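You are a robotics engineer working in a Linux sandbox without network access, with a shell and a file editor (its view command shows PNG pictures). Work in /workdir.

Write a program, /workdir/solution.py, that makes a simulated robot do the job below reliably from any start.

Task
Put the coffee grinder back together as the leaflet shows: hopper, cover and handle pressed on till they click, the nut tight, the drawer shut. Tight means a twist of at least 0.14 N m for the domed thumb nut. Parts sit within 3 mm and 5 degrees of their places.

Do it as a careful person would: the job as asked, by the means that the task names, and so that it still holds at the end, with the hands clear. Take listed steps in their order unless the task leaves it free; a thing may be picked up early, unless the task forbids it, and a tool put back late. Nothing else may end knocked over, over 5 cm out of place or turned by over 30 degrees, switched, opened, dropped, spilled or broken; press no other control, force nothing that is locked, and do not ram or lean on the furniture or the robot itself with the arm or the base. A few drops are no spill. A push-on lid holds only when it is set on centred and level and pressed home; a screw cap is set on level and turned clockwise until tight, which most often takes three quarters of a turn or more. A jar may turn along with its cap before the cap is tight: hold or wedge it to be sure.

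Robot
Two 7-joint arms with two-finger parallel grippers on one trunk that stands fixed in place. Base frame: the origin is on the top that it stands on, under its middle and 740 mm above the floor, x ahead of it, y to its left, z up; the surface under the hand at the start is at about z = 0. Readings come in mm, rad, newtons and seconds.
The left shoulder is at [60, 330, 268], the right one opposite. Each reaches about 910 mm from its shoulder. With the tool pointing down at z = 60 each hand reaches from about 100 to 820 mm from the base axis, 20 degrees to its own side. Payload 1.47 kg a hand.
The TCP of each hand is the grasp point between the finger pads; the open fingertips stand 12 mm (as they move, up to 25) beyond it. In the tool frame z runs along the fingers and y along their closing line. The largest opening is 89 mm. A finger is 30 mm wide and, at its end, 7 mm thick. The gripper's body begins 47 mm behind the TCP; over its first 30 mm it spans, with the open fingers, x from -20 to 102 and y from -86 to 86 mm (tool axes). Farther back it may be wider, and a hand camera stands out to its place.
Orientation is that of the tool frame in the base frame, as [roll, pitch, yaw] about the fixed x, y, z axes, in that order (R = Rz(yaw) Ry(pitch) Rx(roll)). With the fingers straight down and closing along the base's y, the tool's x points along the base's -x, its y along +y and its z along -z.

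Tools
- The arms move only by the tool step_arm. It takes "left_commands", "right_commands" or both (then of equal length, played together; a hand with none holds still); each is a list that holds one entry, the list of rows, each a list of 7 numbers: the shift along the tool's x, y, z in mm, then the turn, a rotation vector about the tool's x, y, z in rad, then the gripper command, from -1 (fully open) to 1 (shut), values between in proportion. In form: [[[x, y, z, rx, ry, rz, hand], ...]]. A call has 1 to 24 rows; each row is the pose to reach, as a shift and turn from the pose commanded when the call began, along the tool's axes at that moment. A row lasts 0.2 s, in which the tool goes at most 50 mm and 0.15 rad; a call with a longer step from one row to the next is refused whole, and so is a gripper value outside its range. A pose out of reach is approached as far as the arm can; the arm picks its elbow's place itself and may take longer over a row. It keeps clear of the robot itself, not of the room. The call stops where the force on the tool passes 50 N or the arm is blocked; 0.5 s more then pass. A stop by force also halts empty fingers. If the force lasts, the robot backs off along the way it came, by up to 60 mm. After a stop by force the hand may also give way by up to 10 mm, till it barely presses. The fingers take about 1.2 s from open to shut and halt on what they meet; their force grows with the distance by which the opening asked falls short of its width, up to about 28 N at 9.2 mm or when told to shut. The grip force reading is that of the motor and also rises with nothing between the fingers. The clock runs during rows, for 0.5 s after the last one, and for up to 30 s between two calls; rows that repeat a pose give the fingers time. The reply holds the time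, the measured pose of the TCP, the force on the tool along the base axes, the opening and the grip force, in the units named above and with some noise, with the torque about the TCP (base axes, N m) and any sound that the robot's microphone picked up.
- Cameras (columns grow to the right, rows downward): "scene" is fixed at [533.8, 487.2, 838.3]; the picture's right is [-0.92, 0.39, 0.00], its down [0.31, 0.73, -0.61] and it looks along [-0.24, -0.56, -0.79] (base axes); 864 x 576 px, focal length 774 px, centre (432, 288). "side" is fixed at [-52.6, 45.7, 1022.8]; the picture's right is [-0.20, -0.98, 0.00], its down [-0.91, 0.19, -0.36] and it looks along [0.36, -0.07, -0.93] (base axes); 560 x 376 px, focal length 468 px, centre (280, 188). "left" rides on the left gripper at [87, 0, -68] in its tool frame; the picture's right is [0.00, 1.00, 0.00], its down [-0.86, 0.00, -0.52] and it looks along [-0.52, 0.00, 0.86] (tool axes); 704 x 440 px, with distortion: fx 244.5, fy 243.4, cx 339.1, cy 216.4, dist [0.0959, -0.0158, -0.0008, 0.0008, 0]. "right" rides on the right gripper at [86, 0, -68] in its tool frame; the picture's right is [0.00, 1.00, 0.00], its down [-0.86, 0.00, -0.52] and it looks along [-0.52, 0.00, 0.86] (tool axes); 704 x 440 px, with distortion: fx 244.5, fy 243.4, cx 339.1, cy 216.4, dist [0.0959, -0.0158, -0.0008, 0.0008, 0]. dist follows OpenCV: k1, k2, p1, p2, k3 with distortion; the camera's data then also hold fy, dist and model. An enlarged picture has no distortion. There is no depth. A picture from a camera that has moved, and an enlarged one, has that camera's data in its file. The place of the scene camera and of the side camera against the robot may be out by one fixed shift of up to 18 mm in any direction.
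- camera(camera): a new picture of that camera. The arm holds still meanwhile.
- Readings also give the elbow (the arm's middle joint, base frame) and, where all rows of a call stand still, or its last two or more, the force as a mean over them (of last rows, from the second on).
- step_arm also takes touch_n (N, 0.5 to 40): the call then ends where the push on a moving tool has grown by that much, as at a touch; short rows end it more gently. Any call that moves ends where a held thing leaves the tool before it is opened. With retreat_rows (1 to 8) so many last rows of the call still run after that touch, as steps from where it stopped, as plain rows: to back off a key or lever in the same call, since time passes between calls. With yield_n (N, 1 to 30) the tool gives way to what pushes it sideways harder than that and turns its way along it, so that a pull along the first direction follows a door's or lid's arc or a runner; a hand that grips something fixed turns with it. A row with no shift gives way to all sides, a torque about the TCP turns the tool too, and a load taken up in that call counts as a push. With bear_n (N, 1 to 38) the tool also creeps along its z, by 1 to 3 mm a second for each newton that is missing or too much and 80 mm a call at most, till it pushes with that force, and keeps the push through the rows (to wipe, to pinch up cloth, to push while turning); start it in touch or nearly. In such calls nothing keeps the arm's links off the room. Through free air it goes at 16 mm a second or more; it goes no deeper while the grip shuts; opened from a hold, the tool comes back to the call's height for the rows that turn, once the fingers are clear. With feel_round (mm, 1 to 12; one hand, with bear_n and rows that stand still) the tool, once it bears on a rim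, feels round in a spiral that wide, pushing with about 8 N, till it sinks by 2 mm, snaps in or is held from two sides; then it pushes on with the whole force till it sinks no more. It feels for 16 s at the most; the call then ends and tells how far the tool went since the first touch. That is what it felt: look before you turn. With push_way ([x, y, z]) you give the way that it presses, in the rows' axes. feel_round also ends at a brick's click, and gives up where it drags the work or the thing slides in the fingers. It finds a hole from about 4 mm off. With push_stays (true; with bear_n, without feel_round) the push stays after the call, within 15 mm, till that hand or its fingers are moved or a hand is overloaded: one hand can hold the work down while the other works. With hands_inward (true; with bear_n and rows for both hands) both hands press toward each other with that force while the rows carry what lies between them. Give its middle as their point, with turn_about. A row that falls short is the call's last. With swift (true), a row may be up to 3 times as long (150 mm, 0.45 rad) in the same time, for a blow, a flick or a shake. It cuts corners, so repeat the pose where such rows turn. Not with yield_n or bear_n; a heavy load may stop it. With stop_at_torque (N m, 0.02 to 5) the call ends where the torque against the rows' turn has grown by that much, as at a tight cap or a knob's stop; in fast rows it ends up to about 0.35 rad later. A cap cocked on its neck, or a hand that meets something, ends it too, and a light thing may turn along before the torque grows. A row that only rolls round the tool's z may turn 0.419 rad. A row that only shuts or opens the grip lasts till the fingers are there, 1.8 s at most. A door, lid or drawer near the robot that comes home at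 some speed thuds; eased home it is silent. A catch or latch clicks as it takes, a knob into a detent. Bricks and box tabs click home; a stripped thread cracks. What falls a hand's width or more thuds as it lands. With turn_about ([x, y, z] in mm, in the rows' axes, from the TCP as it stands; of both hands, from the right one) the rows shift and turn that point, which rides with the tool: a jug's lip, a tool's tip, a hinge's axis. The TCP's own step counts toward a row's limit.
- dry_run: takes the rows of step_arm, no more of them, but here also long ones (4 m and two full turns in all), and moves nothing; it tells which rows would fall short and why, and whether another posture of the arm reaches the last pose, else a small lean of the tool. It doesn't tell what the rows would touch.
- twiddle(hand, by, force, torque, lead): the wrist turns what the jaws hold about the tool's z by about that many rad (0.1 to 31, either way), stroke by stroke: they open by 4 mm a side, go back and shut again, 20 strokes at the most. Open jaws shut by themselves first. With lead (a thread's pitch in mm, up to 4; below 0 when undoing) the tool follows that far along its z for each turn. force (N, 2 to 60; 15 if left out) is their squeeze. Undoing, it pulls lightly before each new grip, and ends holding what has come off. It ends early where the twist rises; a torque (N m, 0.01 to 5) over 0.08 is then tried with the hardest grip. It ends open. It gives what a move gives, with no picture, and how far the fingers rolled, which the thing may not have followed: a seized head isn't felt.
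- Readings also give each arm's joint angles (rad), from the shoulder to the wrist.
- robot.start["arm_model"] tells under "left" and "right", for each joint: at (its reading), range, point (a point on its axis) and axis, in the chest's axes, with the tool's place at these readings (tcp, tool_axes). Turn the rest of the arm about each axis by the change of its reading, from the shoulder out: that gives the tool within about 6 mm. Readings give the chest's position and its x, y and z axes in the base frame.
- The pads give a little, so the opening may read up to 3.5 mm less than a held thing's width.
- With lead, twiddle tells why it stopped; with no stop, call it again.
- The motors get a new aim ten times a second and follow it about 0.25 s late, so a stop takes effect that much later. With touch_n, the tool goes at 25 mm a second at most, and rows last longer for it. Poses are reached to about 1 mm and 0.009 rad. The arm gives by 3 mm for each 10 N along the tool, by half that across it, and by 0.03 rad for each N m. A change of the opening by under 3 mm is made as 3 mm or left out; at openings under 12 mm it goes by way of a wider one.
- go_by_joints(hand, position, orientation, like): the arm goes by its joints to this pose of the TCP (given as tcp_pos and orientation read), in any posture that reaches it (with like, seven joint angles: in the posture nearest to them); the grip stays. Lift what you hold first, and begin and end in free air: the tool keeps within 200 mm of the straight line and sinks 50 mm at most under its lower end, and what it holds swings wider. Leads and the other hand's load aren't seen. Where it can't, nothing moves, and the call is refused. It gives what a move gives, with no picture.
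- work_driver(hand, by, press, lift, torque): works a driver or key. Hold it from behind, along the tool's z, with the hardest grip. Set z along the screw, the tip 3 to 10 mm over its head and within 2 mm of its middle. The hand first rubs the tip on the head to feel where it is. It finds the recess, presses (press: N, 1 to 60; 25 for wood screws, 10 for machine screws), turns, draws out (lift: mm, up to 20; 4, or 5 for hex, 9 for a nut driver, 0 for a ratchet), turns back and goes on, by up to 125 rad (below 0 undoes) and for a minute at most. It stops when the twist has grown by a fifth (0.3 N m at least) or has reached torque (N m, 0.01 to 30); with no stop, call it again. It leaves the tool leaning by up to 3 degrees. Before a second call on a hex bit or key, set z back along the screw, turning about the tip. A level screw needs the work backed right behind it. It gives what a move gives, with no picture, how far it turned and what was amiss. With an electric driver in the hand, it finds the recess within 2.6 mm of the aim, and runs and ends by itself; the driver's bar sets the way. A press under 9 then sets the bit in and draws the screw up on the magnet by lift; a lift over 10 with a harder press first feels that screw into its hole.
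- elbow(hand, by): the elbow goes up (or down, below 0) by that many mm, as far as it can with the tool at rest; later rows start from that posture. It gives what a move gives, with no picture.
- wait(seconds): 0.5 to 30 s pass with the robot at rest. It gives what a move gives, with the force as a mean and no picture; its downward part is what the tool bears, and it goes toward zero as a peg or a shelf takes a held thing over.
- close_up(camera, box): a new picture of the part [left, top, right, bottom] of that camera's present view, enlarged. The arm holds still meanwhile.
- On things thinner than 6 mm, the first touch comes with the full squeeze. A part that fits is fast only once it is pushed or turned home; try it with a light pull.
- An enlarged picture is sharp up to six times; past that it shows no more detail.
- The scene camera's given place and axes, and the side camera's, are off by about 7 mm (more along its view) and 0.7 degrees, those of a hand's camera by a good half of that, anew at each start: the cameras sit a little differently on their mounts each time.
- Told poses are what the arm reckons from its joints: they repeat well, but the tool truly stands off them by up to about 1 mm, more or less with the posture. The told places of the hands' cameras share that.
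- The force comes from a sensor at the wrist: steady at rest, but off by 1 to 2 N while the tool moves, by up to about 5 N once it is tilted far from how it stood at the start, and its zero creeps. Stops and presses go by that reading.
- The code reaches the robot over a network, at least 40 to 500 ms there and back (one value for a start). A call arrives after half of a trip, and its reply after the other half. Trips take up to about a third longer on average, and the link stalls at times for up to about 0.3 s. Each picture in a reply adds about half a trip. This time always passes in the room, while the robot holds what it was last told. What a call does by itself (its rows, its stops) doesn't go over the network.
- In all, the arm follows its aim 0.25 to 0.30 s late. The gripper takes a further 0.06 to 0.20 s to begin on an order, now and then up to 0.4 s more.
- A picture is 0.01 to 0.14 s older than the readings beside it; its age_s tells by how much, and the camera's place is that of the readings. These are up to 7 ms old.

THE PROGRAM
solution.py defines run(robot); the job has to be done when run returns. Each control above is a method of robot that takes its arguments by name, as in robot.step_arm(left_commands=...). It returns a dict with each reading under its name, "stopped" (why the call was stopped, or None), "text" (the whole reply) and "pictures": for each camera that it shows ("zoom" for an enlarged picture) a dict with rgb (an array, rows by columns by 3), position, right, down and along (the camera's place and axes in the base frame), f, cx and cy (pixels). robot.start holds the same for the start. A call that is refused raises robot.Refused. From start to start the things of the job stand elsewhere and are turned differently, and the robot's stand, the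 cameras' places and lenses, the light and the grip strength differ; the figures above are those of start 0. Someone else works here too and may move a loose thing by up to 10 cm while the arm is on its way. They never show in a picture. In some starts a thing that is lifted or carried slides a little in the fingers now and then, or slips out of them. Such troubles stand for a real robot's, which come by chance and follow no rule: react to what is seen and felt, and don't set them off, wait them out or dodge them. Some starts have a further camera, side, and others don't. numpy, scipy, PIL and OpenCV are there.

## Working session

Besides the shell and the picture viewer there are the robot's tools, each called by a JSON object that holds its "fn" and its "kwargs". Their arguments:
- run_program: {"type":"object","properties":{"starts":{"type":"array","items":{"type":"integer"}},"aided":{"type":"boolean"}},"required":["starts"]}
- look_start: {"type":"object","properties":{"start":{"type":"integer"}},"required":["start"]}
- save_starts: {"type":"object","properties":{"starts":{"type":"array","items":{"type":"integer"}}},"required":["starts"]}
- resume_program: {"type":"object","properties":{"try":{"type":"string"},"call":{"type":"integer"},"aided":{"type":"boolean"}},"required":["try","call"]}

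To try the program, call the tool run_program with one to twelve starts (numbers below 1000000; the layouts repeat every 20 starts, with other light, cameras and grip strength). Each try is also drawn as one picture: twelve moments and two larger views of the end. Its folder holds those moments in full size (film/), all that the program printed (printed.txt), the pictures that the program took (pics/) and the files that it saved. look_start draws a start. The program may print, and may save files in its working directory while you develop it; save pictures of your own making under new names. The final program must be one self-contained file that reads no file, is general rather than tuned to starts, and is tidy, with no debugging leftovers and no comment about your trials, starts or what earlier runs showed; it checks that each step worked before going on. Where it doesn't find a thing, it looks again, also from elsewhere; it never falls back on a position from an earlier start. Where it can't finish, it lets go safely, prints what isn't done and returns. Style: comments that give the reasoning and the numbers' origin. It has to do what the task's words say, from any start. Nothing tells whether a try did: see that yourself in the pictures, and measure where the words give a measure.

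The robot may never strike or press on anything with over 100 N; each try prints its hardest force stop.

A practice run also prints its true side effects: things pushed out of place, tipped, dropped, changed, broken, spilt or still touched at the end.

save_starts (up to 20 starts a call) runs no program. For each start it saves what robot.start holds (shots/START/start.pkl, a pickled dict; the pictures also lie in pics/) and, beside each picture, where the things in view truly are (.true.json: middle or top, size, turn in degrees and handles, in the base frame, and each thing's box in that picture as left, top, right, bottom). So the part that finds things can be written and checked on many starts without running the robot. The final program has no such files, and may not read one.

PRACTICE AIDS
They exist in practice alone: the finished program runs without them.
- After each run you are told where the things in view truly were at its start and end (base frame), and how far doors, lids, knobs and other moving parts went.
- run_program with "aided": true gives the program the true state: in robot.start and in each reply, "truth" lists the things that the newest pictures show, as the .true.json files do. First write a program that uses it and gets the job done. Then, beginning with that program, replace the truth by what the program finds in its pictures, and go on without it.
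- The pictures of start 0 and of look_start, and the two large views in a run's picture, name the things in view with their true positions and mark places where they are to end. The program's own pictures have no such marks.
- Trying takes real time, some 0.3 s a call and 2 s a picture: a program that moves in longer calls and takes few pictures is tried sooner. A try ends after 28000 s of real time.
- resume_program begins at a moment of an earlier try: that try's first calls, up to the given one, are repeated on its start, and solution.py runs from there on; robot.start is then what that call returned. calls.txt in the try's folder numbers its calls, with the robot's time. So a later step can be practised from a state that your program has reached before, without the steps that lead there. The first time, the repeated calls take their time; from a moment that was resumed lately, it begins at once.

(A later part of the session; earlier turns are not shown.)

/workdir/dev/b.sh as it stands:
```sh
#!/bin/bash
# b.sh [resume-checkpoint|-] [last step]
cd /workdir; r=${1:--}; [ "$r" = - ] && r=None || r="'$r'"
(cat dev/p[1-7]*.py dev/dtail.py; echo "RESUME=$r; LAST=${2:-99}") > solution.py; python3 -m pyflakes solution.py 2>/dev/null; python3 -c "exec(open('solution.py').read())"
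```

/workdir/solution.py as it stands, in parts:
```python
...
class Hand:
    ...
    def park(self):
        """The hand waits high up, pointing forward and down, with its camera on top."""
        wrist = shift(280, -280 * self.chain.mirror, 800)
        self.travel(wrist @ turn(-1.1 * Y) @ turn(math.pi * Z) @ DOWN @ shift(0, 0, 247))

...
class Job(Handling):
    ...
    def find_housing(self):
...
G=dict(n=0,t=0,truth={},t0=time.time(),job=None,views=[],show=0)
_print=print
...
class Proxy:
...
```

```bash
cd /workdir; cat dev/p6_handling.py
```

```text
# ============================================================================
# Finding, picking up and setting down. The left arm has the room for it; the
# right one is hemmed in by the side wall and only helps out.
# ============================================================================

YAWS = wrap(np.arange(24) * math.pi / 12)
HOVER = 45.0
# A fit's support is 0.25 to 0.6 for a part seen close up, and under 0.15 for chance edges.
SURE = 0.2
SMALL = 25  # collar, washer, nut and handle fit in a ball of this radius


class Handling:
    def __init__(self, robot):
        self.robot, self.room = robot, Room()
        self.hand, self.helper = Hand(robot, "left", self.room), Hand(robot, "right", self.room)
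        self.hand.other, self.helper.other = self.helper, self.hand
        self.things = self.room.things
        self.last_seen = {}
        self.held = None      # the name and grip of what was picked up
        self.first_seen = None  # its pose in the tool frame as it looked before it was lifted
        self.taken_from = None
        self.missed = []      # tool poses at which a pick went wrong
        self.seated = set()  # the parts that stand in a seat or holder
        self.keep_free = []   # (shape, pose)s of spaces where nothing may be put down

    def pose(self, name):
        return self.things[name][1]

    def home(self, name):
        return self.pose("housing") @ PARTS[name].home

    def note(self, name, T):
        self.things[name] = PARTS[name].shape, T
        self.last_seen[name] = apply(T, PARTS[name].shape.middle)[:2]

    # ---- Finding

    def survey(self, centres):
        views = [view.without(self.room.fixed()) for centre in centres
                 for view in self.hand.look_round(np.r_[centre, 15], 150, 340, 3, steep=0.76)]
        return Survey(views, np.min(centres, 0) - 150, np.max(centres, 0) + 150)

    def survey_housing(self):
        """What drops on its way to its seat may come to lie on the housing's top."""
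        top = apply(self.pose("housing"), 95 * Z)
        views = [view.without(self.room.fixed()) for view in self.hand.look_round(top, 100, 280, 5, steep=0.6)]
        return Survey(views, top[:2] - 60, top[:2] + 60, top[2])

    def cells(self, wide=False):
        """Middles of patches that cover the board and the bench round it, and a ring further out."""
        places = ([(-290, 110), (-290, -130), (-60, -330), (-170, 400), (-20, 370), (150, 290)] if wide else
                  [(20, 220), (-170, 220), (-170, 0), (20, 0), (20, -220), (-170, -220)])
        return self.room.bench[:2, 3] + places

    def fit_freely(self, name, T, views, reach, finest=3.0):
        part, others = PARTS[name], self.room.others(name)
        x, y, z = T[:3, :3].T
        turns = [0.07 * x, 0.07 * y] + ([] if part.round else [0.05 * z])
        match = fit(part.shape, T, views, freedom_of(2.5 * np.eye(3), turns), reach, others, finest)
        # A pose that is sunk into the ground by more than a fit's error is an unlikely one.
        points = apply(match.pose, part.shape.cloud)
        sunk = np.percentile(self.room.ground(points) - points[:, 2], 99)
        match.evidence /= 1 + (max(sunk - 2, 0) / 5) ** 2
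        # The washer and the nut have the same girth, but the washer is black: it shows under a fifth
        # of a picture's usual brightness, the brass nut over half.
        if name in ("washer", "nut") and match.support > 0:
            shades = np.concatenate([view.brightness(points[view.shows(points, others)]) for view in views])
            if (np.mean(shades < 0.33) > 0.5) != (name == "washer"):
                return Match(match.pose)
        return match

    def matches(self, survey, name, thorough):
        """The places that look most like a part, the best first."""
        shape, others, found = PARTS[name].shape, self.room.others(name), []
        stances = list(survey.stances(self.room, PARTS[name], thorough))
        for _, T in survey.candidates(shape, stances, self.room.others(name, "fixtures"), 5):
            middle = apply(T, shape.middle)
            views = [view for view in survey.views if view.shows(middle + [5 * Z], others).all()]
            views.sort(key=lambda view: -view.pixels_per_mm(middle))
            if len(views) > 1:
                match = self.fit_freely(name, T, views[:4], 9, 4.5)
                match.evidence /= len(views[:4])
                # No part lies within another one, or in the ground.
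                points = apply(match.pose, shape.cloud[::5])
                depths = np.min([other.distance(apply(inv(P), points)) for other, P in others]
                                + [points[:, 2] - self.room.ground(points) + 5], 0)
                inner = [norm(apply(P, other.middle)[:2] - middle[:2]) < 0.5 * other.radius
                         for other, P in self.room.others(name, "fixtures")]
                if np.mean(depths < -3) < 0.15 and (survey.top or not any(inner)):
                    found.append(match)
        return sorted(found, key=lambda match: -match.evidence)

    def take_stock(self):
        """Finds the loose parts roughly, so that the arm can keep clear of them."""
        survey, names = self.survey(self.cells()), [name for name in PARTS if name not in self.seated | {"spindle"}]
        for name in names:
            self.things.pop(name, None)
        for name in names:
            found = self.matches(survey, name, False)
            if not found or found[0].support < SURE:
                found += self.matches(survey, name, True)
            best = max(found + [Match(None)], key=lambda match: match.evidence)
            if best.support > 0.6 * SURE:
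                self.note(name, best.pose)

    def look_closely(self, name, T, least=SURE):
        """Measures a part that should be about at this pose. Tells whether it is there."""
        part, shape = PARTS[name], PARTS[name].shape
        middle = apply(T, shape.middle)
        self.things[name] = shape, T
        views = self.hand.look_round(middle, shape.radius + 22, 165 + shape.radius, 3, 0.5, self.room.others(name))
        del self.things[name]
        # A part in a seat is partly hidden, and is hardly to be mistaken there. It may also hang cocked.
        if name in self.seated:
            best = self.fit_freely(name, T, views, 9)
            for way in circle(8) if best.support < SURE and shape.radius < SMALL else ():
                cocked = about(T[:3, 3] - 5 * Z, 0.6 * way) @ T
                cocked = self.fit_freely(name, self.fit_freely(name, cocked, views, 9).pose, views, 5)
                if cocked.support > max(best.support, 1.5 * SURE):
                    best = cocked
            if best.support > 0.6 * SURE:
                self.note(name, best.pose)
                return True
            self.seated.discard(name)
        bare = [view.without(self.room.fixed()) for view in views]
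        best = self.fit_freely(name, T, bare, 9)
        if middle[2] < 70 and (best.support < 1.5 * SURE or not part.round):
            for other in self.matches(Survey(bare, middle[:2] - 36, middle[:2] + 36), name, True)[:2]:
                best = max(best, self.fit_freely(name, other.pose, bare, 3), key=lambda match: match.evidence)
        if best.support < least:
            return False
        self.note(name, self.levelled(name, self.fit_freely(name, best.pose, views, 3), views))
        return True

    def levelled(self, name, match, views):
        """A part that stands nearly level on the ground or on a rest (6 or 8 mm high) does so exactly."""
        part, T = PARTS[name], match.pose
        level = about(apply(T, part.shape.middle), swing(T[:3, 2], Z)) @ T
        gaps = self.room.ground(apply(T, part.shape.middle)) + np.array([0, 6, 8]) - level[2, 3]
        gap = gaps[np.abs(gaps).argmin()]
        if tilt_of(T) * part.shape.radius < 2 and abs(gap) < 2:
            freedom = freedom_of([X, Y], [] if part.round else [0.01 * Z])
            level = fit(part.shape, shift(gap * Z) @ level, views, freedom, 3, self.room.others(name))
            if level.support > 0.75 * match.support:
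                return level.pose
        return T

    def locate(self, name):
        """Looks where the part should be, then round there, then all over the bench. It may be in its
        place and only show faintly. So the arm keeps clear of that place meanwhile, and where the bench
        shows nothing better, a weaker match will do there."""
        expected = self.things.get(name)
        if expected and self.look_closely(name, expected[1]):
            return
        self.room.unseen = [expected] if expected else []
        try:
            if not (name in self.last_seen and self.search(name, self.survey([self.last_seen[name]]))
                    or self.search(name, self.survey(self.cells()))
                    or self.search(name, self.survey_housing())
                    or expected and self.look_closely(name, expected[1], 0.7 * SURE)
                    or self.search(name, self.survey(self.cells(wide=True)))):
                raise Trouble(f"the {name} can't be found")
        finally:
            self.room.unseen = []
            if expected:
                self.things.setdefault(name, expected)

    def search(self, name, survey):
        return any(match.support > 0.6 * SURE and self.look_closely(name, match.pose)
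                   for match in self.matches(survey, name, True)[:2])

    # ---- Picking up

    def grips(self, name, T):
        """The grips that the hand can take on a part at this pose, from above, the best first.
        In a tight corner only a lean in between the usual ones may do."""
        return next(filter(None, (self.grips_leaning(name, T, more) for more in (0, 0.1, 0.05, -0.05))), [])

    def grips_leaning(self, name, T, more):
        hand, shape = self.hand, PARTS[name].shape
        obstacles, itself = hand.obstacles(name), Obstacles(self.room, [(shape, T)])
        nearby = apply(inv(T), np.vstack([obstacles.cloud, apply(self.room.bench, self.room.BOARD_EDGE)]))
        nearby = nearby[norm(nearby - shape.middle) < shape.radius + 40]
        down, found = -T[2, :3], []
        for pinch in PARTS[name].pinches:
            height = apply(T, pinch.point)[2] - self.room.ground(apply(T, pinch.point))
            for lean in np.add(pinch.leans, more):
                if pinch.axes(lean)[:3, 2] @ down < 0.5:
                    continue
                grip = Grip(pinch, lean, down, height, shape.cloud, nearby)
                tool = T @ grip.pose
                if grip.cost > 20 or self.room.to_ground(hand_points(tool, grip.width)) < 0.3:
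                    continue
                strain = hand.strain(tool, grip.gap, obstacles)
                if strain == math.inf:
                    grip.gap = min(grip.width + 8, WIDEST)
                    strain = hand.strain(tool, grip.gap, obstacles) + 1
                if (strain < math.inf and itself.to_things(tool, fingers(grip.width)[2:] + PALM) > 0.5
                        and all(itself.to_things(shift(h * Z) @ tool, fingers(grip.gap)) > 0.5 for h in (0, 8, 18))
                        and all(hand.strain(shift(h * Z) @ tool, grip.gap, obstacles) < math.inf
                                for h in (20, HOVER))):
                    grip.cost += strain + 3 * sum(norm(tool[:3, 3] - other[:3, 3]) < 15
                                                  and norm(rotvec(inv(other) @ tool)) < 0.35 for other in self.missed)
                    found.append(grip)
        return sorted(found, key=lambda grip: grip.cost)

    def go_over(self, tool, gap, height=HOVER):
        """The fingers are set first, unless they have no room to open where they are."""
        hand = self.hand
        if gap < hand.gap or hand.obstacles().to_hand(hand.T, gap) > 8:
            hand.set_gap(gap)
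        hand.travel(shift(height * Z) @ tool)
        if hand.asked_gap != gap:
            hand.set_gap(gap)

    def pick(self, name, grip):
        hand, (shape, T) = self.hand, self.things[name]
        self.go_over(T @ grip.pose, grip.gap)
        # Someone may have moved it while the arm was on its way.
        view = hand.look(apply(T, shape.middle), shape.radius + 8)
        freedom = freedom_of([1.5 * X, 1.5 * Y], [] if PARTS[name].round else [0.02 * Z])
        seen = fit(shape, T, [view], freedom, 5, self.room.others(name))
        if seen.support < 0.5 * SURE or norm(apply(seen.pose, shape.middle) - apply(T, shape.middle)) > 3.5:
            raise Trouble(f"the {name} is no longer where it was")
        tool = between(T, seen.pose, 0.4) @ grip.pose
        hand.settle(shift(HOVER * Z) @ tool)
        self.missed.append(tool)
        if hand.line(tool, 5, touch=6):
            raise Trouble(f"the fingers met something beside the {name}")
        hand.settle(tool)
        hand.set_gap(0)
        if not grip.width - 4.5 < hand.gap < grip.width + 3.5:
            raise Trouble(f"the fingers missed the {name}")
        self.missed.pop()
        del self.things[name]
        self.seated.discard(name)
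        self.held, self.taken_from, hand.load = (name, grip), T, (shape, inv(grip.pose))
        seen = self.seen_in_hand(inv(grip.pose))
        self.first_seen = seen.pose if seen.support > 0.75 * SURE else inv(grip.pose)
        self.rise()

    def seen_in_hand(self, held):
        """The match of the held part, in the tool frame. One view can't tell how far off the part is,
        so it is taken to move along its height rather than across the pads. Nor does it show the tilt
        of a small part, which hangs in balance between the pads anyway."""
        hand, shape = self.hand, self.hand.load[0]
        T = hand.T @ held
        middle, up, closing = apply(T, shape.middle), T[:3, 2], hand.T[:3, 1]
        lever, sideways = middle - apply(hand.T, 15 * Z), np.cross(closing, up)
        turns = [(0.06 if shape.radius > SMALL else 0.003) * closing, 0.015 * sideways]
        turns = np.array([np.r_[np.cross(w, lever), w, np.zeros(6)] for w in turns]).T
        freedom = np.hstack([freedom_of([2.5 * up, 0.8 * closing, 0.1 * sideways]), turns])
        match = fit(shape, T, [hand.look(middle, shape.radius + 6)], freedom, 7, self.room.others())
        match.pose = inv(hand.T) @ match.pose
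        return match

    def check_load(self):
        """Compares the part in the hand with how it looked there before it was lifted, so that the
        camera's own error drops out. A slip is a slide downward and a turn between the pads. The first
        look may have been a poor one, so a turn counts only as far as it also shows against the grip."""
        hand, (shape, _), (name, grip) = self.hand, self.hand.load, self.held
        seen = self.seen_in_hand(self.first_seen)
        if hand.gap < grip.width - 5 or (seen.support < 0.25 * SURE and grip.width < 6):
            hand.load = None
            raise Trouble(f"the {name} is no longer in the fingers")
        held, change = inv(grip.pose), seen.pose @ inv(self.first_seen)
        pads, up = 15 * Z, hand.T[2, :3]
        slide = up @ (apply(change, pads) - pads)
        angle = np.median([0, rotvec(change)[1], rotvec(seen.pose @ grip.pose)[1]])
        slip = shift(up * min(slide, 0)) @ about(pads, angle * Y)
        points = apply(held, shape.cloud)
        if seen.support > 0.75 * SURE and slide < 2 and norm(apply(slip, points) - points).max() > 1.5:
            hand.load = shape, slip @ held

    def rise(self):
        """Straight up, till the hand and its load are clear of what they were close to, but not
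        into anything that overhangs the hand."""
        hand, obstacles, top = self.hand, self.hand.obstacles(), self.hand.T
        least = min(obstacles.to_hand(shift(HOVER * Z) @ hand.T, hand.gap) - 1.5, 4)
        for height in (20, *np.arange(HOVER, 142, 12)):
            T = shift(height * Z) @ hand.T
            q = hand.chain.solve(T, hand.q)
            if q is None or height > HOVER and obstacles.to_hand(T, hand.gap) < least:
                break
            top = T
            if height >= HOVER and hand.clearance(obstacles, q)[0] > 12:
                break
        hand.line(top, 12)

    def fetch(self, name, goal_for):
        """Picks a part up with a grip for which goal_for gives a goal, and returns that. Where there
        is none, the part is first set down in a handier place and stance."""
        for _ in range(4):
            for grip in self.grips(name, self.pose(name)):
                goal = None if grip.makeshift else goal_for(grip)
                if goal is not None:
                    self.pick(name, grip)
                    return goal
            self.move_aside(name, goal_for)
        raise Trouble(f"there is no good grip on the {name}")

    # ---- Setting down

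    def free_places(self, name, taken):
        """Level places with room round them. The arm has most freedom on the board's left half."""
        radius = PARTS[name].shape.radius
        places = np.array([(x, y, 0.0) for x in range(-260, 90, 20) for y in range(-200, 300, 20)])
        from_best = norm(places - (-110, 120, 0))
        places = apply(self.room.bench, places)
        places[:, 2] = self.room.ground(places)
        level = np.ptp(self.room.ground(places[:, None] + circle(12) * (0.8 * radius + 8)), axis=1) == 0
        room = np.minimum(taken.tree.query(places + 10 * Z)[0] - radius, 45)
        kept = []
        for place in places[level][np.argsort((0.06 * from_best - room)[level])]:
            if len(kept) < 12 and all(norm(place - other) > 45 for other in kept):
                kept.append(place)
        return kept

    def free_goals(self, name, grips):
        """Grips and poses to go with them: in free places, in the part's handiest stances first."""
        part, obstacles = PARTS[name], self.hand.obstacles(name)
        taken = Obstacles(self.room, self.room.others(name) + (self.keep_free if name != "drawer" else []))
        for rest, place in itertools.product(part.rests, self.free_places(name, taken)):
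            stances = [(grip, part.stance(rest, grip)) for grip in grips]
            stances = [(grip, stance) for grip, stance in stances if stance is not None][:6]
            found = []
            for yaw in YAWS[::2]:
                for grip, stance in stances:
                    goal = shift(place) @ turn(yaw * Z) @ stance
                    if taken.to_load(apply(goal, part.shape.cloud[::3])) < 10:
                        break
                    # A part that has to be left lying shows its top to the arm, for the next grip.
                    cost = 3 * (1 - goal[:3, 2] @ (-0.6, 0.8, 0))
                    if not part.round and rest is part.rests[0]:
                        cost = 0.5 * abs(wrap(yaw - yaw_of(part.home)))
                    cost += grip.cost + self.strain_along(goal @ grip.pose, grip, (0, HOVER), obstacles)
                    if cost < math.inf:
                        found.append((cost, grip, goal))
                        break
            for _, grip, goal in sorted(found, key=lambda f: f[0])[:2 if part.round else 6]:
                yield grip, goal

    def free_goal(self, name, grips, goal_for=None):
        """The first of these from which the part can be taken to its seat, or else be stood up."""
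        part, best = PARTS[name], None
        for grip, goal in itertools.islice(self.free_goals(name, grips), 18):
            then = self.grips(name, goal) if goal_for else []
            if (not goal_for or any(not other.makeshift and goal_for(other) is not None for other in then)
                    or tilt_of(goal) > 0.5 and any(part.stance(part.rests[0], other) is not None for other in then)):
                return grip, goal
            best = best or (grip, goal)
        if not best:
            raise NoRoom(f"there is no way to move the {name} to a free place")
        return best

    def strain_along(self, tool, grip, heights, obstacles):
        """The cost of setting a part down from these heights and letting go of it."""
        cost = 0
        for height in heights:
            cost += self.hand.strain(shift(height * Z) @ tool, min(grip.width + 12, WIDEST), obstacles, 0.3)
            if cost == math.inf:
                break
        return cost

    def move_aside(self, name, goal_for=None):
        grip, goal = self.free_goal(name, self.grips(name, self.pose(name)), goal_for)
        self.pick(name, grip)
        self.put_down(goal)
        self.locate(name)

    def put_down(self, goal):
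        hand = self.hand
        hand.travel(shift(HOVER * Z) @ goal @ inv(hand.load[1]))
        self.check_load()
        tool = goal @ inv(hand.load[1])
        hand.line(shift(20 * Z) @ tool, 12)
        if not hand.line(shift(5 * Z) @ tool, 4, touch=4):
            hand.line(shift(-5 * Z) @ tool, 1, touch=3)
        self.release()

    def release(self, seated=False):
        hand, (name, grip) = self.hand, self.held
        if seated:
            self.seated.add(name)
        self.note(name, hand.T @ hand.load[1])
        self.held = hand.load = None
        hand.set_gap(grip.width + 12)
        self.rise()

    def feed(self, start, end, zero, play, seat, touch=2.5):
        """Moves the held part gently from one pose to the other, and on till it rests, which it has
        to do within seat mm of the end. Where it catches earlier it gives way to a sideways push,
        or else tries places round about, play mm apart. zero is the force that it read in free air."""
        hand = self.hand
        way = end[:3, 3] - start[:3, 3]
        length, way = norm(way), way / norm(way)
        # The pads centre the part along their closing line, so it is more likely off across that.
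        across = np.cross(hand.T[:3, 1], way)
        across /= norm(across)
        pattern = [play * (a * across + b * np.cross(way, across)) for a, b in (
            (1, 0), (-1, 0), (0, 1), (0, -1), (2, 0), (-2, 0), (1, 1), (-1, -1), (1, -1), (-1, 1), (3, 0), (-3, 0),
            (0, 2), (0, -2))]

        def tool(depth, offset):
            return shift(offset + depth * way) @ start @ inv(hand.load[1])

        hand.settle(tool(0, 0))
        offset, ledge, deepest = np.zeros(3), -math.inf, -math.inf
        for _ in range(30):
            hand.line(tool(length + 3, offset), 0.9, touch=touch)
            depth = ((hand.T @ hand.load[1])[:3, 3] - start[:3, 3]) @ way
            if depth > length - seat:
                return
            push = hand.resting_force() - zero
            # The force reading is off by 1 to 2 N while the hand moves, so a stop may be a false one.
            if norm(push) < 1 and depth > deepest + 0.7:
                deepest = depth
                continue
            hand.line(shift(-2.5 * way) @ hand.T)
            sideways = push - (push @ way) * way
            if norm(sideways) > max(1.5, -0.7 * push @ way):
                offset = offset + 0.6 * play * sideways / norm(sideways)
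            else:
                if depth > ledge + 2.5:
                    ledge, tries = depth, [offset + step for step in pattern]
                if not tries:
                    break
                offset = tries.pop(0)
            hand.settle(tool(depth - 2, offset), 3)
        hand.line(tool(-8, offset), 8)
        raise Trouble(f"the {self.held[0]} does not go in")

    def recover(self):
        """Leaves the hand empty and in free air, and what it held on the bench."""
        hand = self.hand
        if self.held and hand.load:
            self.rise()
            self.put_down(self.free_goal(self.held[0], [self.held[1]])[1])
            return
        if self.held:
            # What slipped out may have dropped back to where it stood, or on into its seat.
            (name, grip), self.held = self.held, None
            lost_at = (hand.T @ inv(grip.pose))[:2, 3]
            self.note(name, min(self.taken_from, self.home(name), key=lambda T: norm(T[:2, 3] - lost_at)))
            self.last_seen[name] = lost_at
        if hand.asked_gap == 0:
            hand.set_gap(hand.gap + 14)
        self.rise()
```

```bash
cd /workdir; cat dev/dtail.py; cat dev/p4b_search.py dev/p5_parts.py
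```

```text
# ---- dev only
import pickle, time, os, sys, traceback
np.set_printoptions(suppress=True,precision=2,linewidth=200)
def desc(T): return f"{T[:3,3].round(1)} y{math.degrees(yaw_of(T)):.1f} t{math.degrees(tilt_of(T)):.1f}"
BYNAME={n:p.shape for n,p in PARTS.items()}; BYNAME.update(fixtures=FIXTURES,housing=HOUSING,runway=Job.RUNWAY)
NAME={id(s):n for n,s in BYNAME.items()}
TRUE={'grounds drawer':'drawer','burr ring':'ring','burr spindle':'spindle','knurled collar':'collar','fibre washer':'washer','grinder crank':'crank','bean hopper':'hopper','hopper cover':'cover','domed thumb nut':'nut','crank handle':'handle','grinder housing':'housing'}
def packed(v): return dict(scale=v.scale,jpg=cv2.imencode('.jpg',v.rgb,[1,97])[1],focal=v.focal,centre=v.centre,tool=v.tool,gap=2*(v.fingers[0].lo[1]+2),told=v.mount.told,true=v.mount.true)
def draw(view,items,w=520,gamma=0.75):
    im=np.ascontiguousarray(view.rgb[:,:,::-1]); im=(255*(im/255.)**gamma).astype(np.uint8)
    k=w/im.shape[1]; im=cv2.resize(im,None,fx=k,fy=k,interpolation=cv2.INTER_AREA)
    for n,(shape,T) in enumerate(items):
        P,_=shape.edges(apply(inv(T),view.camera[:3,3])); P=apply(T,P); P=P[view.shows(P)]
        for u in (view.project(P)+0.5)*k-0.5: cv2.circle(im,(int(u[0]*8),int(u[1]*8)),7,[(0,255,0),(255,0,255),(255,255,0)][n%3],-1,cv2.LINE_AA,3)
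    return im
G=dict(n=0,t=0,truth={},t0=time.time(),job=None,views=[],show=0)
_print=print
def print(*a,**k):
    _print(f"[{G['n']}]",*a,**k); log(*a)
    if any(isinstance(e,Exception) and not isinstance(e,Trouble) for e in a): traceback.print_exc(file=sys.stdout)
def log(*a):
    with open('log.txt','a') as f: _print(f"[{G['n']} {G['t']:.0f}s]",*a,file=f)
    if a and a[0] in('NOT DONE','FINISHED','TOO SLOW'): _print(*a)
class Proxy:
    def __init__(s,robot,start): s._r=robot; s.start=start; s.Refused=robot.Refused
    def __getattr__(s,k):
        f=getattr(s._r,k)
        def g(**kw):
            try: r=f(**kw)
            except s.Refused as e: log('REFUSED',k,str(e)[:200]); raise
            G['n']+=1; G['t']=r.get('time',G['t']); G.setdefault('s0',G['t']); real=time.time()-G['t0']
            if real>5400 or (real>900 and real>3.5*(G['t']-G['s0'])): log('TOO SLOW',real); raise SystemExit
            for t in r.get('truth') or []:
                if t['name'] in TRUE: G['truth'][TRUE[t['name']]]=(G['n'],t)
            if r.get('heard'): log('HEARD',r['heard'])
            if r.get('stopped') and 'as much as was asked' not in r['stopped']: log('STOP',k,r['stopped'][:160])
            if k=='twiddle': log('twiddle',r.get('fingers rolled'),r.get('strokes'),r['left_tcp_pos'],r['left_ft_force'],r['left_torque'],r['left_finger_gap'],r['left_joint angles'][6],'R',r['right_ft_force'],'')
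            if k=='twiddle': peek(s)
            return r
        return g
def peek(robot):
    if 'truth' in robot.start or G['truth']:
        robot.camera(camera='scene'); log('  peek',' | '.join(n+' '+tr(n)[5:] for n in('housing','hopper','cover','spindle','crank','nut','handle')))
def tr(name):
    if name in G['truth'] and G['truth'][name][0]>G['n']-12:
        t=G['truth'][name][1]; return f"TRUE {t['centre']} y{t.get('yaw')} t{t.get('tilt',0)}"
    return ''
_fit=fit
def fit(shape,T,views,freedom,reach,others=(),finest=3.0):
    M=_fit(shape,T,views,freedom,reach,others,finest); T2,s=M.pose,M.support; who=sys._getframe(1).f_code.co_name
    if who=='fit_freely': who=sys._getframe(2).f_code.co_name
    if who not in('matches','<genexpr>'):
        n=NAME[id(shape)]; d=apply(T2,shape.middle)-apply(T,shape.middle)
        log(' fit',who,n,f'{s:.2f} e{M.evidence:.0f}',apply(T2,shape.middle).round(1),f'y{math.degrees(yaw_of(T2)):.1f} t{math.degrees(tilt_of(T2)):.1f}','moved',d.round(1),f'{math.degrees(norm(rotvec(inv(T)@T2))):.1f}deg',tr(n))
        if views and (who!='calibrate' or reach==14) and who!='levelled':
            G['show']+=1; cv2.imwrite(f"show_{G['n']:04d}_{G['show']:03d}_{n}.jpg",np.hstack([draw(v,[(shape,T2)]) for v in views[:3]]))
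            pickle.dump(dict(views=[packed(v) for v in views],name=n,T=T,T2=T2,freedom=freedom,reach=reach,others=[(NAME[id(s)],P) for s,P in others],bench=G['job'].room.bench),open(f"show_{G['n']:04d}_{G['show']:03d}_{n}.pkl",'wb'))
    return M
def hook(cls,name,before=None,after=None):
    f=getattr(cls,name)
    def g(self,*a,**k):
        if before: before(self,*a,**k)
        r=f(self,*a,**k)
        if after: after(self,r,*a,**k)
        return r
    setattr(cls,name,g)
hook(Handling,'matches',after=lambda s,r,sv,n,th: log(' matches',n,th,' '.join(f'({m.support:.2f} e{m.evidence:.0f} {apply(m.pose,PARTS[n].shape.middle).round()} t{math.degrees(tilt_of(m.pose)):.0f})' for m in r[:3])))
hook(Handling,'survey',after=lambda s,r,c: pickle.dump(dict(views=[packed(v) for v in r.views],centres=c,others={n:P for n,(_,P) in s.things.items()},bench=s.room.bench),open(f"survey_{G['n']:04d}.pkl",'wb')))
hook(Handling,'pick',before=lambda s,n,g: log('pick',n,f'lean {g.lean:.2f} cost {g.cost:.1f} gap {g.gap:.0f} w {g.width}',g.pose[:3,3]),after=lambda s,r,n,g: log(' gap',s.hand.gap))
hook(Handling,'put_down',before=lambda s,g: log('put_down',desc(g)))
hook(Handling,'check_load',after=lambda s,r: log(' load',desc(s.held[1].pose@s.hand.load[1]),s.hand.gap,tr(s.held[0])))
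hook(Handling,'feed',after=lambda s,r,a,b,*x,**k: log(' fed',s.held[0],((s.hand.T@s.hand.load[1])[:3,3]-b[:3,3]).round(1)))
hook(Hand,'random_route',after=lambda s,r,*a: log(' random route',s.side,r and len(r)))
hook(Hand,'resting_force',after=lambda s,r: log('  force',s.T[:3,3].round(1),r))
hook(Hand,'line',after=lambda s,r,*a,**k: k.get('rest')==2 and log('  push',s.T[:3,3].round(1),s.force))
hook(Job,'calibrate',after=lambda s,r: log('mount',desc(inv(s.hand.mount.told)@s.hand.mount.true)))
hook(Job,'see_spindle',after=lambda s,r: log('spindle tip',s.spindle_tip()-s.on_axis(205.3),desc(s.pose('spindle')),tr('spindle')))
hook(Job,'free_crank',after=lambda s,r: peek(s.robot))
hook(Job,'press',after=lambda s,r,*a,**k: peek(s.robot))
hook(Job,'aim_crank',after=lambda s,r,*a: peek(s.robot))
hook(Job,'pinch_handle',after=lambda s,r,*a: peek(s.robot))
hook(Hand,'set_gap',after=lambda s,r,g,give_way=None: give_way and log('  pinch',g,s.gap,s.T[:3,3].round(1),s.T[:3,1],s.force,s.robot.wait(seconds=0.5)['left_grip_force']))
def save(job,tag):
    job.robot.wait(seconds=0.5); h=job.hand
    pickle.dump(dict(start=job.robot.start,call=G['n'],things={n:(NAME[id(s)],T) for n,(s,T) in job.things.items()},bench=job.room.bench,true=h.mount.true,asked=(h.asked_gap,job.helper.asked_gap),
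        extra={k:v for k,v in job.__dict__.items() if k in('last_seen','handle_clicked','seated')},clicks=job.room.clicks),open(f'ck_{tag}.pkl','wb'))
    log('CHECKPOINT',tag,f"real {time.time()-G['t0']:.0f} cpu {time.process_time():.0f}")
def restore(robot,path):
    d=pickle.load(open('/workdir/runs/'+path,'rb')); G['n']=d['call']
    job=Job(Proxy(robot,d['start'])); h=job.hand; h.read(robot.start); job.helper.read(robot.start)
    job.things.update({n:(BYNAME[s],T) for n,(s,T) in d['things'].items()}); job.room.bench=d['bench']
    h.mount.true=d['true']; h.asked_gap,job.helper.asked_gap=d['asked']; job.__dict__.update(d['extra']); job.seated=set(d['extra'].get('seated') or d['extra'].get('built_in',set())|{'spindle'}); job.room.clicks=d.get('clicks',len(d['extra'].get('clicked',())))
    return job
def run(robot):
    job=G['job']=restore(robot,RESUME) if RESUME else Job(Proxy(robot,robot.start))
    first=int(RESUME.split('ck_')[1][:-4])+1 if RESUME else 0
    for i,(name,step) in enumerate(job.steps()):
        if first<=i<=LAST:
            log('=====',name)
            if not job.attempt(step): log('NOT DONE',name); return
            save(job,i)
    log('FINISHED')
def _swing(s,r,q):
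    if norm(s.chain.links(q)-s.chain.links(s.q)).max()>20: log('  swing off',s.side,round(norm(s.chain.links(q)-s.chain.links(s.q)).max()),q,s.q,s.clearance(s.obstacles(),q),s.clearance(s.obstacles(),s.q))
hook(Hand,'swing_to',after=_swing)

# ============================================================================
# Searching the bench for a part
# ============================================================================

class Survey:
    """Wide views of a patch of the bench, or of a higher top, prepared for trying a shape at every
    place in it."""

    GRID, TILE, POINTS, BINS = 4.0, 20, 64, 8
    outlines = {}

    def __init__(self, views, low, high, top=None):
        self.views, self.top = views, top
        xs, ys = (np.arange(a, b, self.GRID) for a, b in zip(low, high))
        self.xy = np.stack(np.meshgrid(xs, ys, indexing="ij"), -1).reshape(-1, 2)
        cells = np.stack(np.meshgrid(np.arange(len(xs)), np.arange(len(ys)), indexing="ij"), -1) // self.TILE
        tile = (cells @ [1000, 1]).ravel()
        self.tiles = [np.flatnonzero(tile == t) for t in np.unique(tile)]
        self.maps = [self.edge_maps(view) for view in views]

    def edge_maps(self, view):
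        """For each direction, how much clearer than round about an edge runs within 2.5 mm."""
        level = int(np.clip(math.log2(view.scale / 1.1), 0, 3))
        gx, gy = view.slope(level)
        scale = view.scale / 2 ** level
        size = 2 * round(2.2 * scale) + 1
        maps = []
        for angle in np.arange(self.BINS) * math.pi / self.BINS:
            clear = clearness(gx, gy, math.cos(angle), math.sin(angle))[0]
            clear = cv2.dilate(clear, cv2.getStructuringElement(cv2.MORPH_ELLIPSE, (size, size)))
            clear = cv2.GaussianBlur(clear, (0, 0), scale) - cv2.blur(clear, (round(25 * scale),) * 2)
            clear[[0, -1]] = clear[:, [0, -1]] = 0
            maps.append(clear)
        return np.array(maps), level

    def outline(self, shape, way):
        """Some of the shape's edge points as seen from a direction; kept for each 10 degrees."""
        key = shape, tuple(np.round(6 * way / norm(way)))
        if key not in self.outlines:
            P, tangent = shape.edges(shape.middle + 330 * np.array(key[1]) / norm(key[1]))
            pick = np.linspace(0, len(P) - 1, self.POINTS).astype(int)
            self.outlines[key] = P[pick] - shape.middle, tangent[pick]
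        return self.outlines[key]

    def scores(self, shape, R, middles, seen):
        """The match for the shape turned by R with its middle at each place; seen tells for each
        view which places it shows."""
        total = np.zeros(len(middles))
        for view, (maps, level), shown in zip(self.views, self.maps, seen):
            if not shown.any():
                continue
            back, eye = inv(view.camera), view.camera[:3, 3]
            height, width = maps.shape[1:]
            lens = np.eye(3)
            lens[:2] = np.column_stack([np.diag(view.focal), view.centre + 0.5]) / 2 ** level
            for tile in self.tiles:
                tile = tile[shown[tile]]
                if not len(tile):
                    continue
                centre = middles[tile].mean(0)
                P, tangent = self.outline(shape, (eye - centre) @ R)
                P, tangent = P @ (lens @ back[:3, :3] @ R).T, tangent @ (lens @ back[:3, :3] @ R).T
                A = apply(back, middles[tile]) @ lens.T
                at = A.mean(0) + P
                along = tangent[:, :2] * at[:, 2:] - at[:, :2] * tangent[:, 2:]
                bins = np.round(np.arctan2(along[:, 0], -along[:, 1]) / math.pi * self.BINS).astype(np.int32)
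                u, v, w = (a[:, None] + p for a, p in zip(A.T.astype(np.float32), P.T.astype(np.float32)))
                u, v = np.clip(u / w, 0, width - 1).astype(np.int32), np.clip(v / w, 0, height - 1).astype(np.int32)
                total[tile] += maps.ravel().take((bins % self.BINS * height + v) * width + u).mean(1)
        # Where few views see a place, a good match may be luck.
        return total / (seen.sum(0) + 1.0)

    def candidates(self, shape, stances, others, count):
        """The best few poses that lie apart. A stance is an orientation, and the height of the
        shape's lowest point at each place (NaN where it can't stand like that)."""
        height = (self.top or BOARD_TOP) + np.clip(shape.middle[2], 4, 25)
        places = np.column_stack([self.xy, np.full(len(self.xy), height)])
        seen = np.array([view.shows(places, others) for view in self.views], bool).reshape(-1, len(places))
        for other, T in others:
            seen &= other.distance(apply(inv(T), places)) > 3
        found = []
        for R, lowest in stances:
            possible = ~np.isnan(lowest)
            rise = -((shape.cloud - shape.middle) @ R[2]).min()
            middles = np.column_stack([self.xy, np.nan_to_num(lowest) + rise])
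            scores = self.scores(shape, R, middles, seen & possible)
            for _ in range(count):
                best = scores.argmax()
                T = shift(middles[best])
                T[:3, :3] = R
                found.append((scores[best], T @ shift(-shape.middle)))
                scores[norm(self.xy - self.xy[best]) < 20] = 0
        kept = []
        for score, T in sorted(found, key=lambda f: -f[0]):
            if all(norm(apply(T, shape.middle) - apply(K, shape.middle)) > 14
                   or norm(rotvec(inv(K) @ T)) > 0.6 for _, K in kept):
                kept.append((score, T))
                if len(kept) == count:
                    break
        return kept

    def stances(self, room, part, thorough):
        """The ways in which a part may stand: on the ground, on the fixtures or astride the board's
        edge; if thorough, also tipped over or propped up by anything."""
        shape, beyond = part.shape, self.xy - room.bench[:2, 3]
        beyond = np.column_stack([beyond - room.BOARD.hi[:2], room.BOARD.lo[:2] - beyond])
        at_edge = (beyond.max(1) > -12) & (beyond.max(1) < 0.6 * shape.radius)
        ground = np.full(len(self.xy), self.top) if self.top else room.ground(self.xy)
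        fixtures = cKDTree(apply(room.bench, FIXTURES.cloud)[:, :2]).query(self.xy)[0] < 0.5 * shape.radius + 3
        for down in part.rests if thorough else part.rests[:1]:
            turns = 1 if part.round and abs(down[2]) > 0.99 else int(np.clip(shape.radius, 16, 44))
            for yaw in np.arange(turns) * 2 * math.pi / turns:
                R = (turn(yaw * Z) @ turn(swing(down, -Z)))[:3, :3]
                yield R, ground
                if shape.radius < 50:
                    yield R, np.where(fixtures, ground + 7.5, np.nan)
                if down[2] > -0.99:
                    continue
                for side, way in enumerate((X, Y, -X, -Y)):
                    for tilt in (0.2, 0.35) if part.round else (0.17,):
                        yield (turn(tilt * np.cross(Z, way))[:3, :3] @ R,
                               np.where(at_edge & (beyond.argmax(1) == side), ground.min(), np.nan))
                if thorough:
                    for tilt in 0.35 * circle(8) if part.round else (0.7 * X, -0.7 * X, 0.22 * Y, -0.22 * Y):
                        yield R @ turn(tilt)[:3, :3], ground


# ============================================================================
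# How the parts can be gripped, how they can lie, and where they belong
# ============================================================================

class Pinch:
    """Where the pads can close on a part: the middle of the contact, the closing line, the width
    there, and how far below the middle (above it, if negative) the pads may reach to suit its seat.
    Those with a cost of 5 or more are makeshifts, good enough only to move the part."""

    def __init__(self, point, closing, width, past, cost=0.0, leans=np.arange(-15, 16) * 0.2):
        self.point, self.closing = np.array(point, float), np.array(closing, float)
        self.width, self.past, self.cost, self.leans = width, past, cost, leans

    def axes(self, lean):
        """The tool's orientation in the part's frame, leaning about the closing line."""
        T, along = np.eye(4), -Z if abs(self.closing[2]) < 0.5 else X
        T[:3, :3] = np.column_stack([np.cross(self.closing, along), self.closing, along])
        return T @ turn(lean * Y)


class Grip:
    """The tool's pose in a part's frame when it is shut on a pinch. The contact lies as far inside
    the pads (30 mm wide) as the pinch, the ground (height mm down), the part's own points
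    and those of things nearby allow. These get a margin, as their places are less well known."""

    ACROSS, FROM_TIP = np.arange(-14, 14.5, 0.5)[:, None], np.arange(0.5, 13.1, 0.25)

    def __init__(self, pinch, lean, down, height, own, nearby):
        T = pinch.axes(lean)
        inside = np.minimum(self.FROM_TIP, (15 - np.abs(self.ACROSS)) / 1.5) - 0.01 * np.abs(self.ACROSS)
        for way, most in ((down, height - 0.7), (-Z * np.sign(pinch.past), abs(pinch.past))):
            x, y, z = way @ T[:3, :3]
            if z > -0.1:
                corner = 15 * abs(x) + abs(y) * (pinch.width / 2 + 7)
                inside = inside * (corner - self.ACROSS * x + self.FROM_TIP * z <= most)
        for points, margin in ((own, 0), (nearby, 2.5)):
            x, y, z = ((points - pinch.point) @ T[:3, :3]).T
            swept = (np.abs(np.abs(y) - pinch.width / 2 - 7) < 5 + margin) & (np.abs(x) < 34) & (z < 15)
            depth = np.where(np.abs(x[swept] + self.ACROSS) < 16 + margin, z[swept], 20)
            inside = inside * (self.FROM_TIP <= depth.min(1, keepdims=True, initial=20) - 1)
        i, j = np.unravel_index(inside.argmax(), inside.shape)
        self.pose = shift(pinch.point) @ T @ shift(-self.ACROSS[i, 0], 0, self.FROM_TIP[j] - tip_z(pinch.width))
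        self.width, self.gap, self.makeshift = pinch.width, min(pinch.width + 16, WIDEST), pinch.cost >= 5
        self.lean = math.acos(np.clip(-T[2, 2], -1, 1))
        slant = math.acos(np.clip(down @ T[:3, 2], -1, 1))
        self.cost = pinch.cost + 2 * slant + 2 * self.lean + 2 / max(inside[i, j], 1e-6)


def round_pinches(height, width, past, cost=0.0):
    return [Pinch(height * Z, way, width, past, cost) for way in circle(24) @ turn(math.pi / 24 * Z)[:3, :3]]


def flat_pinches(point, way, width, past, cost=0.0):
    return [Pinch(point, s * way, width, past, cost) for s in (1, -1)]


def tipped(*degrees):
    return [(math.sin(math.radians(d)), 0, -math.cos(math.radians(d))) for d in degrees]


class Part:
    """rests: the directions in its own frame that can point down as it lies (from its outline and
    centre of mass), the handiest first. home: its place from the housing, as the leaflet shows."""

    def __init__(self, shape, pinches, rests, home, round=True):
        self.shape, self.pinches, self.home, self.round = shape, pinches, home, round
        self.rests = [np.array(down) / norm(down) for down in rests]

    def stance(self, rest, grip):
        """Its pose on this rest, over the origin, or None if the grip can't set it down like that.
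        Where a fingertip reaches the ground first, a round part may be let go up to 5 mm above it."""
        side = np.cross(Z, grip.pose[:3, 1])
        downs = [rest[2] * Z + s * rest[0] * side for s in (1, -1)] if self.round else [rest]
        down = max(downs, key=lambda d: d @ grip.pose[:3, 2])
        if down @ grip.pose[:3, 2] < 0.5:
            return None
        T = turn(swing(down, -Z)) @ shift(-self.shape.middle)
        T = shift(-apply(T, self.shape.cloud)[:, 2].min() * Z) @ T
        lowest = min(hand_points(T @ grip.pose, min(gap, WIDEST))[:, 2].min() for gap in (grip.width, grip.width + 12))
        short = max(0.5 - lowest, 0)
        return shift(short * Z) @ T if short < (5 if self.round else 0.2) else None


CRANK_WAY = turn(-math.pi / 2 * Z)  # the leaflet shows the crank on the drawer's right
SPINDLE_TIP = 152.3

# In the order of size, in which they are searched for.
PARTS = {
    # The hopper is too wide for the jaws; a pad's corner fits the inside of its rim.
    "hopper": Part(HOPPER, [Pinch(44.5 * way + 39 * Z, s * way, 3.1, 4.4, 0, (0.5, -0.5, 0.8, -0.8))
                            for way in circle(24) for s in (1, -1)] + round_pinches(4.75, 61.4, -4, 4),
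                   tipped(0, 65, 180), shift(0, 0, 95)),
    # Let go at 50 degrees, an overturned cover settles on its underside.
    "cover": Part(COVER, round_pinches(31, 25, 5) + round_pinches(2.6, 84.6, -2, 6),
                  tipped(0, 50, 140, 180), shift(0, 0, 131)),
    # Where there is no room to span the drawer, it is first moved by one of its walls.
    "drawer": Part(DRAWER, flat_pinches((20, 0, 22), Y, 69, 13) + flat_pinches((40, 0, 22), Y, 69, 13, 2)
                   + flat_pinches((20, 0, 17.5), Z, 35, 50, 5) + flat_pinches((90.85, 0, 24), X, 4.3, 13, 5)
                   + flat_pinches((40, 32.65, 24), Y, 3.7, 13, 5) + flat_pinches((40, -32.65, 24), Y, 3.7, 13, 5),
                   [-Z, X, (0.06, 1, 0), (0.06, -1, 0), (0.03, 0, 1)], shift(-52, 0, 10), round=False),
    "spindle": Part(SPINDLE, round_pinches(116, 7.9, 12) + round_pinches(70, 7.9, 12, 3),
                    tipped(94), shift(0, 0, 53) @ CRANK_WAY),
    "ring": Part(RING, round_pinches(27, 52.2, 2.5) + round_pinches(27, 52.2, 15, 3),
                 tipped(0, 74, 180), shift(0, 0, 73)),
    # Pinched along its length, at an upper corner of its hub, a crank on its side can be stood up.
    "crank": Part(CRANK, flat_pinches((0, 0, 7), Y, 20.2, 5) + flat_pinches((30, 0, 3.5), Y, 12, 2.8, 1.5)
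                  + flat_pinches((0, 0, 11.5), X, 20.2, 11, 3) + flat_pinches((CRANK_PIN, 0, 18), X, 5.8, 50, 7)
                  + flat_pinches((0, 6.8, 11), X, 20.2, 10.3, 5) + flat_pinches((0, -6.8, 11), X, 20.2, 10.3, 5)
                  + flat_pinches((0, 0, 7.1), Z, 14.2, 50, 5) + flat_pinches((30, 0, 3.5), Z, 7, 50, 5),
                  [-Z, (0.06, 1, 0), (0.06, -1, 0), (-0.12, 0, 1)], shift(0, 0, 180.2) @ CRANK_WAY, round=False),
    "collar": Part(COLLAR, round_pinches(4.1, 29.7, 3.1), tipped(0, 90), shift(0, 0, 168)),
    "handle": Part(HANDLE, round_pinches(23, 29, 10), tipped(0, 76, 116, 168),
                   CRANK_WAY @ shift(CRANK_PIN, 0, 187.2)),
    "washer": Part(WASHER, round_pinches(2, 22.1, 1.3), tipped(0), shift(0, 0, 176.2)),
    "nut": Part(NUT, round_pinches(6, 21.6, 4), tipped(0, 90, 115, 174), shift(0, 0, 194.4)),
}
```

```bash
cd /workdir; cat > dev/parkstub.sh <<'EOF'
#!/bin/bash
cd /workdir; dev/b.sh - 0
cat >> solution.py <<'EOT'
def run(robot):
    job=G['job']=Job(Proxy(robot,robot.start)); job.find_housing()
    try: job.helper.park()
    except Exception as e: _print(e,job.helper.q)
    _print(''.join(l for l in open('log.txt') if 'fit' not in l)[:1500] if os.path.exists('log.txt') else '')
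    _print('end',job.helper.T[:3,3],job.helper.q)
EOT
EOF
chmod +x dev/parkstub.sh; dev/parkstub.sh; tail -8 solution.py
```

```text
hook(Hand,'swing_to',after=_swing)
RESUME=None; LAST=0
def run(robot):
    job=G['job']=Job(Proxy(robot,robot.start)); job.find_housing()
    try: job.helper.park()
    except Exception as e: _print(e,job.helper.q)
    _print(''.join(l for l in open('log.txt') if 'fit' not in l)[:1500] if os.path.exists('log.txt') else '')
    _print('end',job.helper.T[:3,3],job.helper.q)
```

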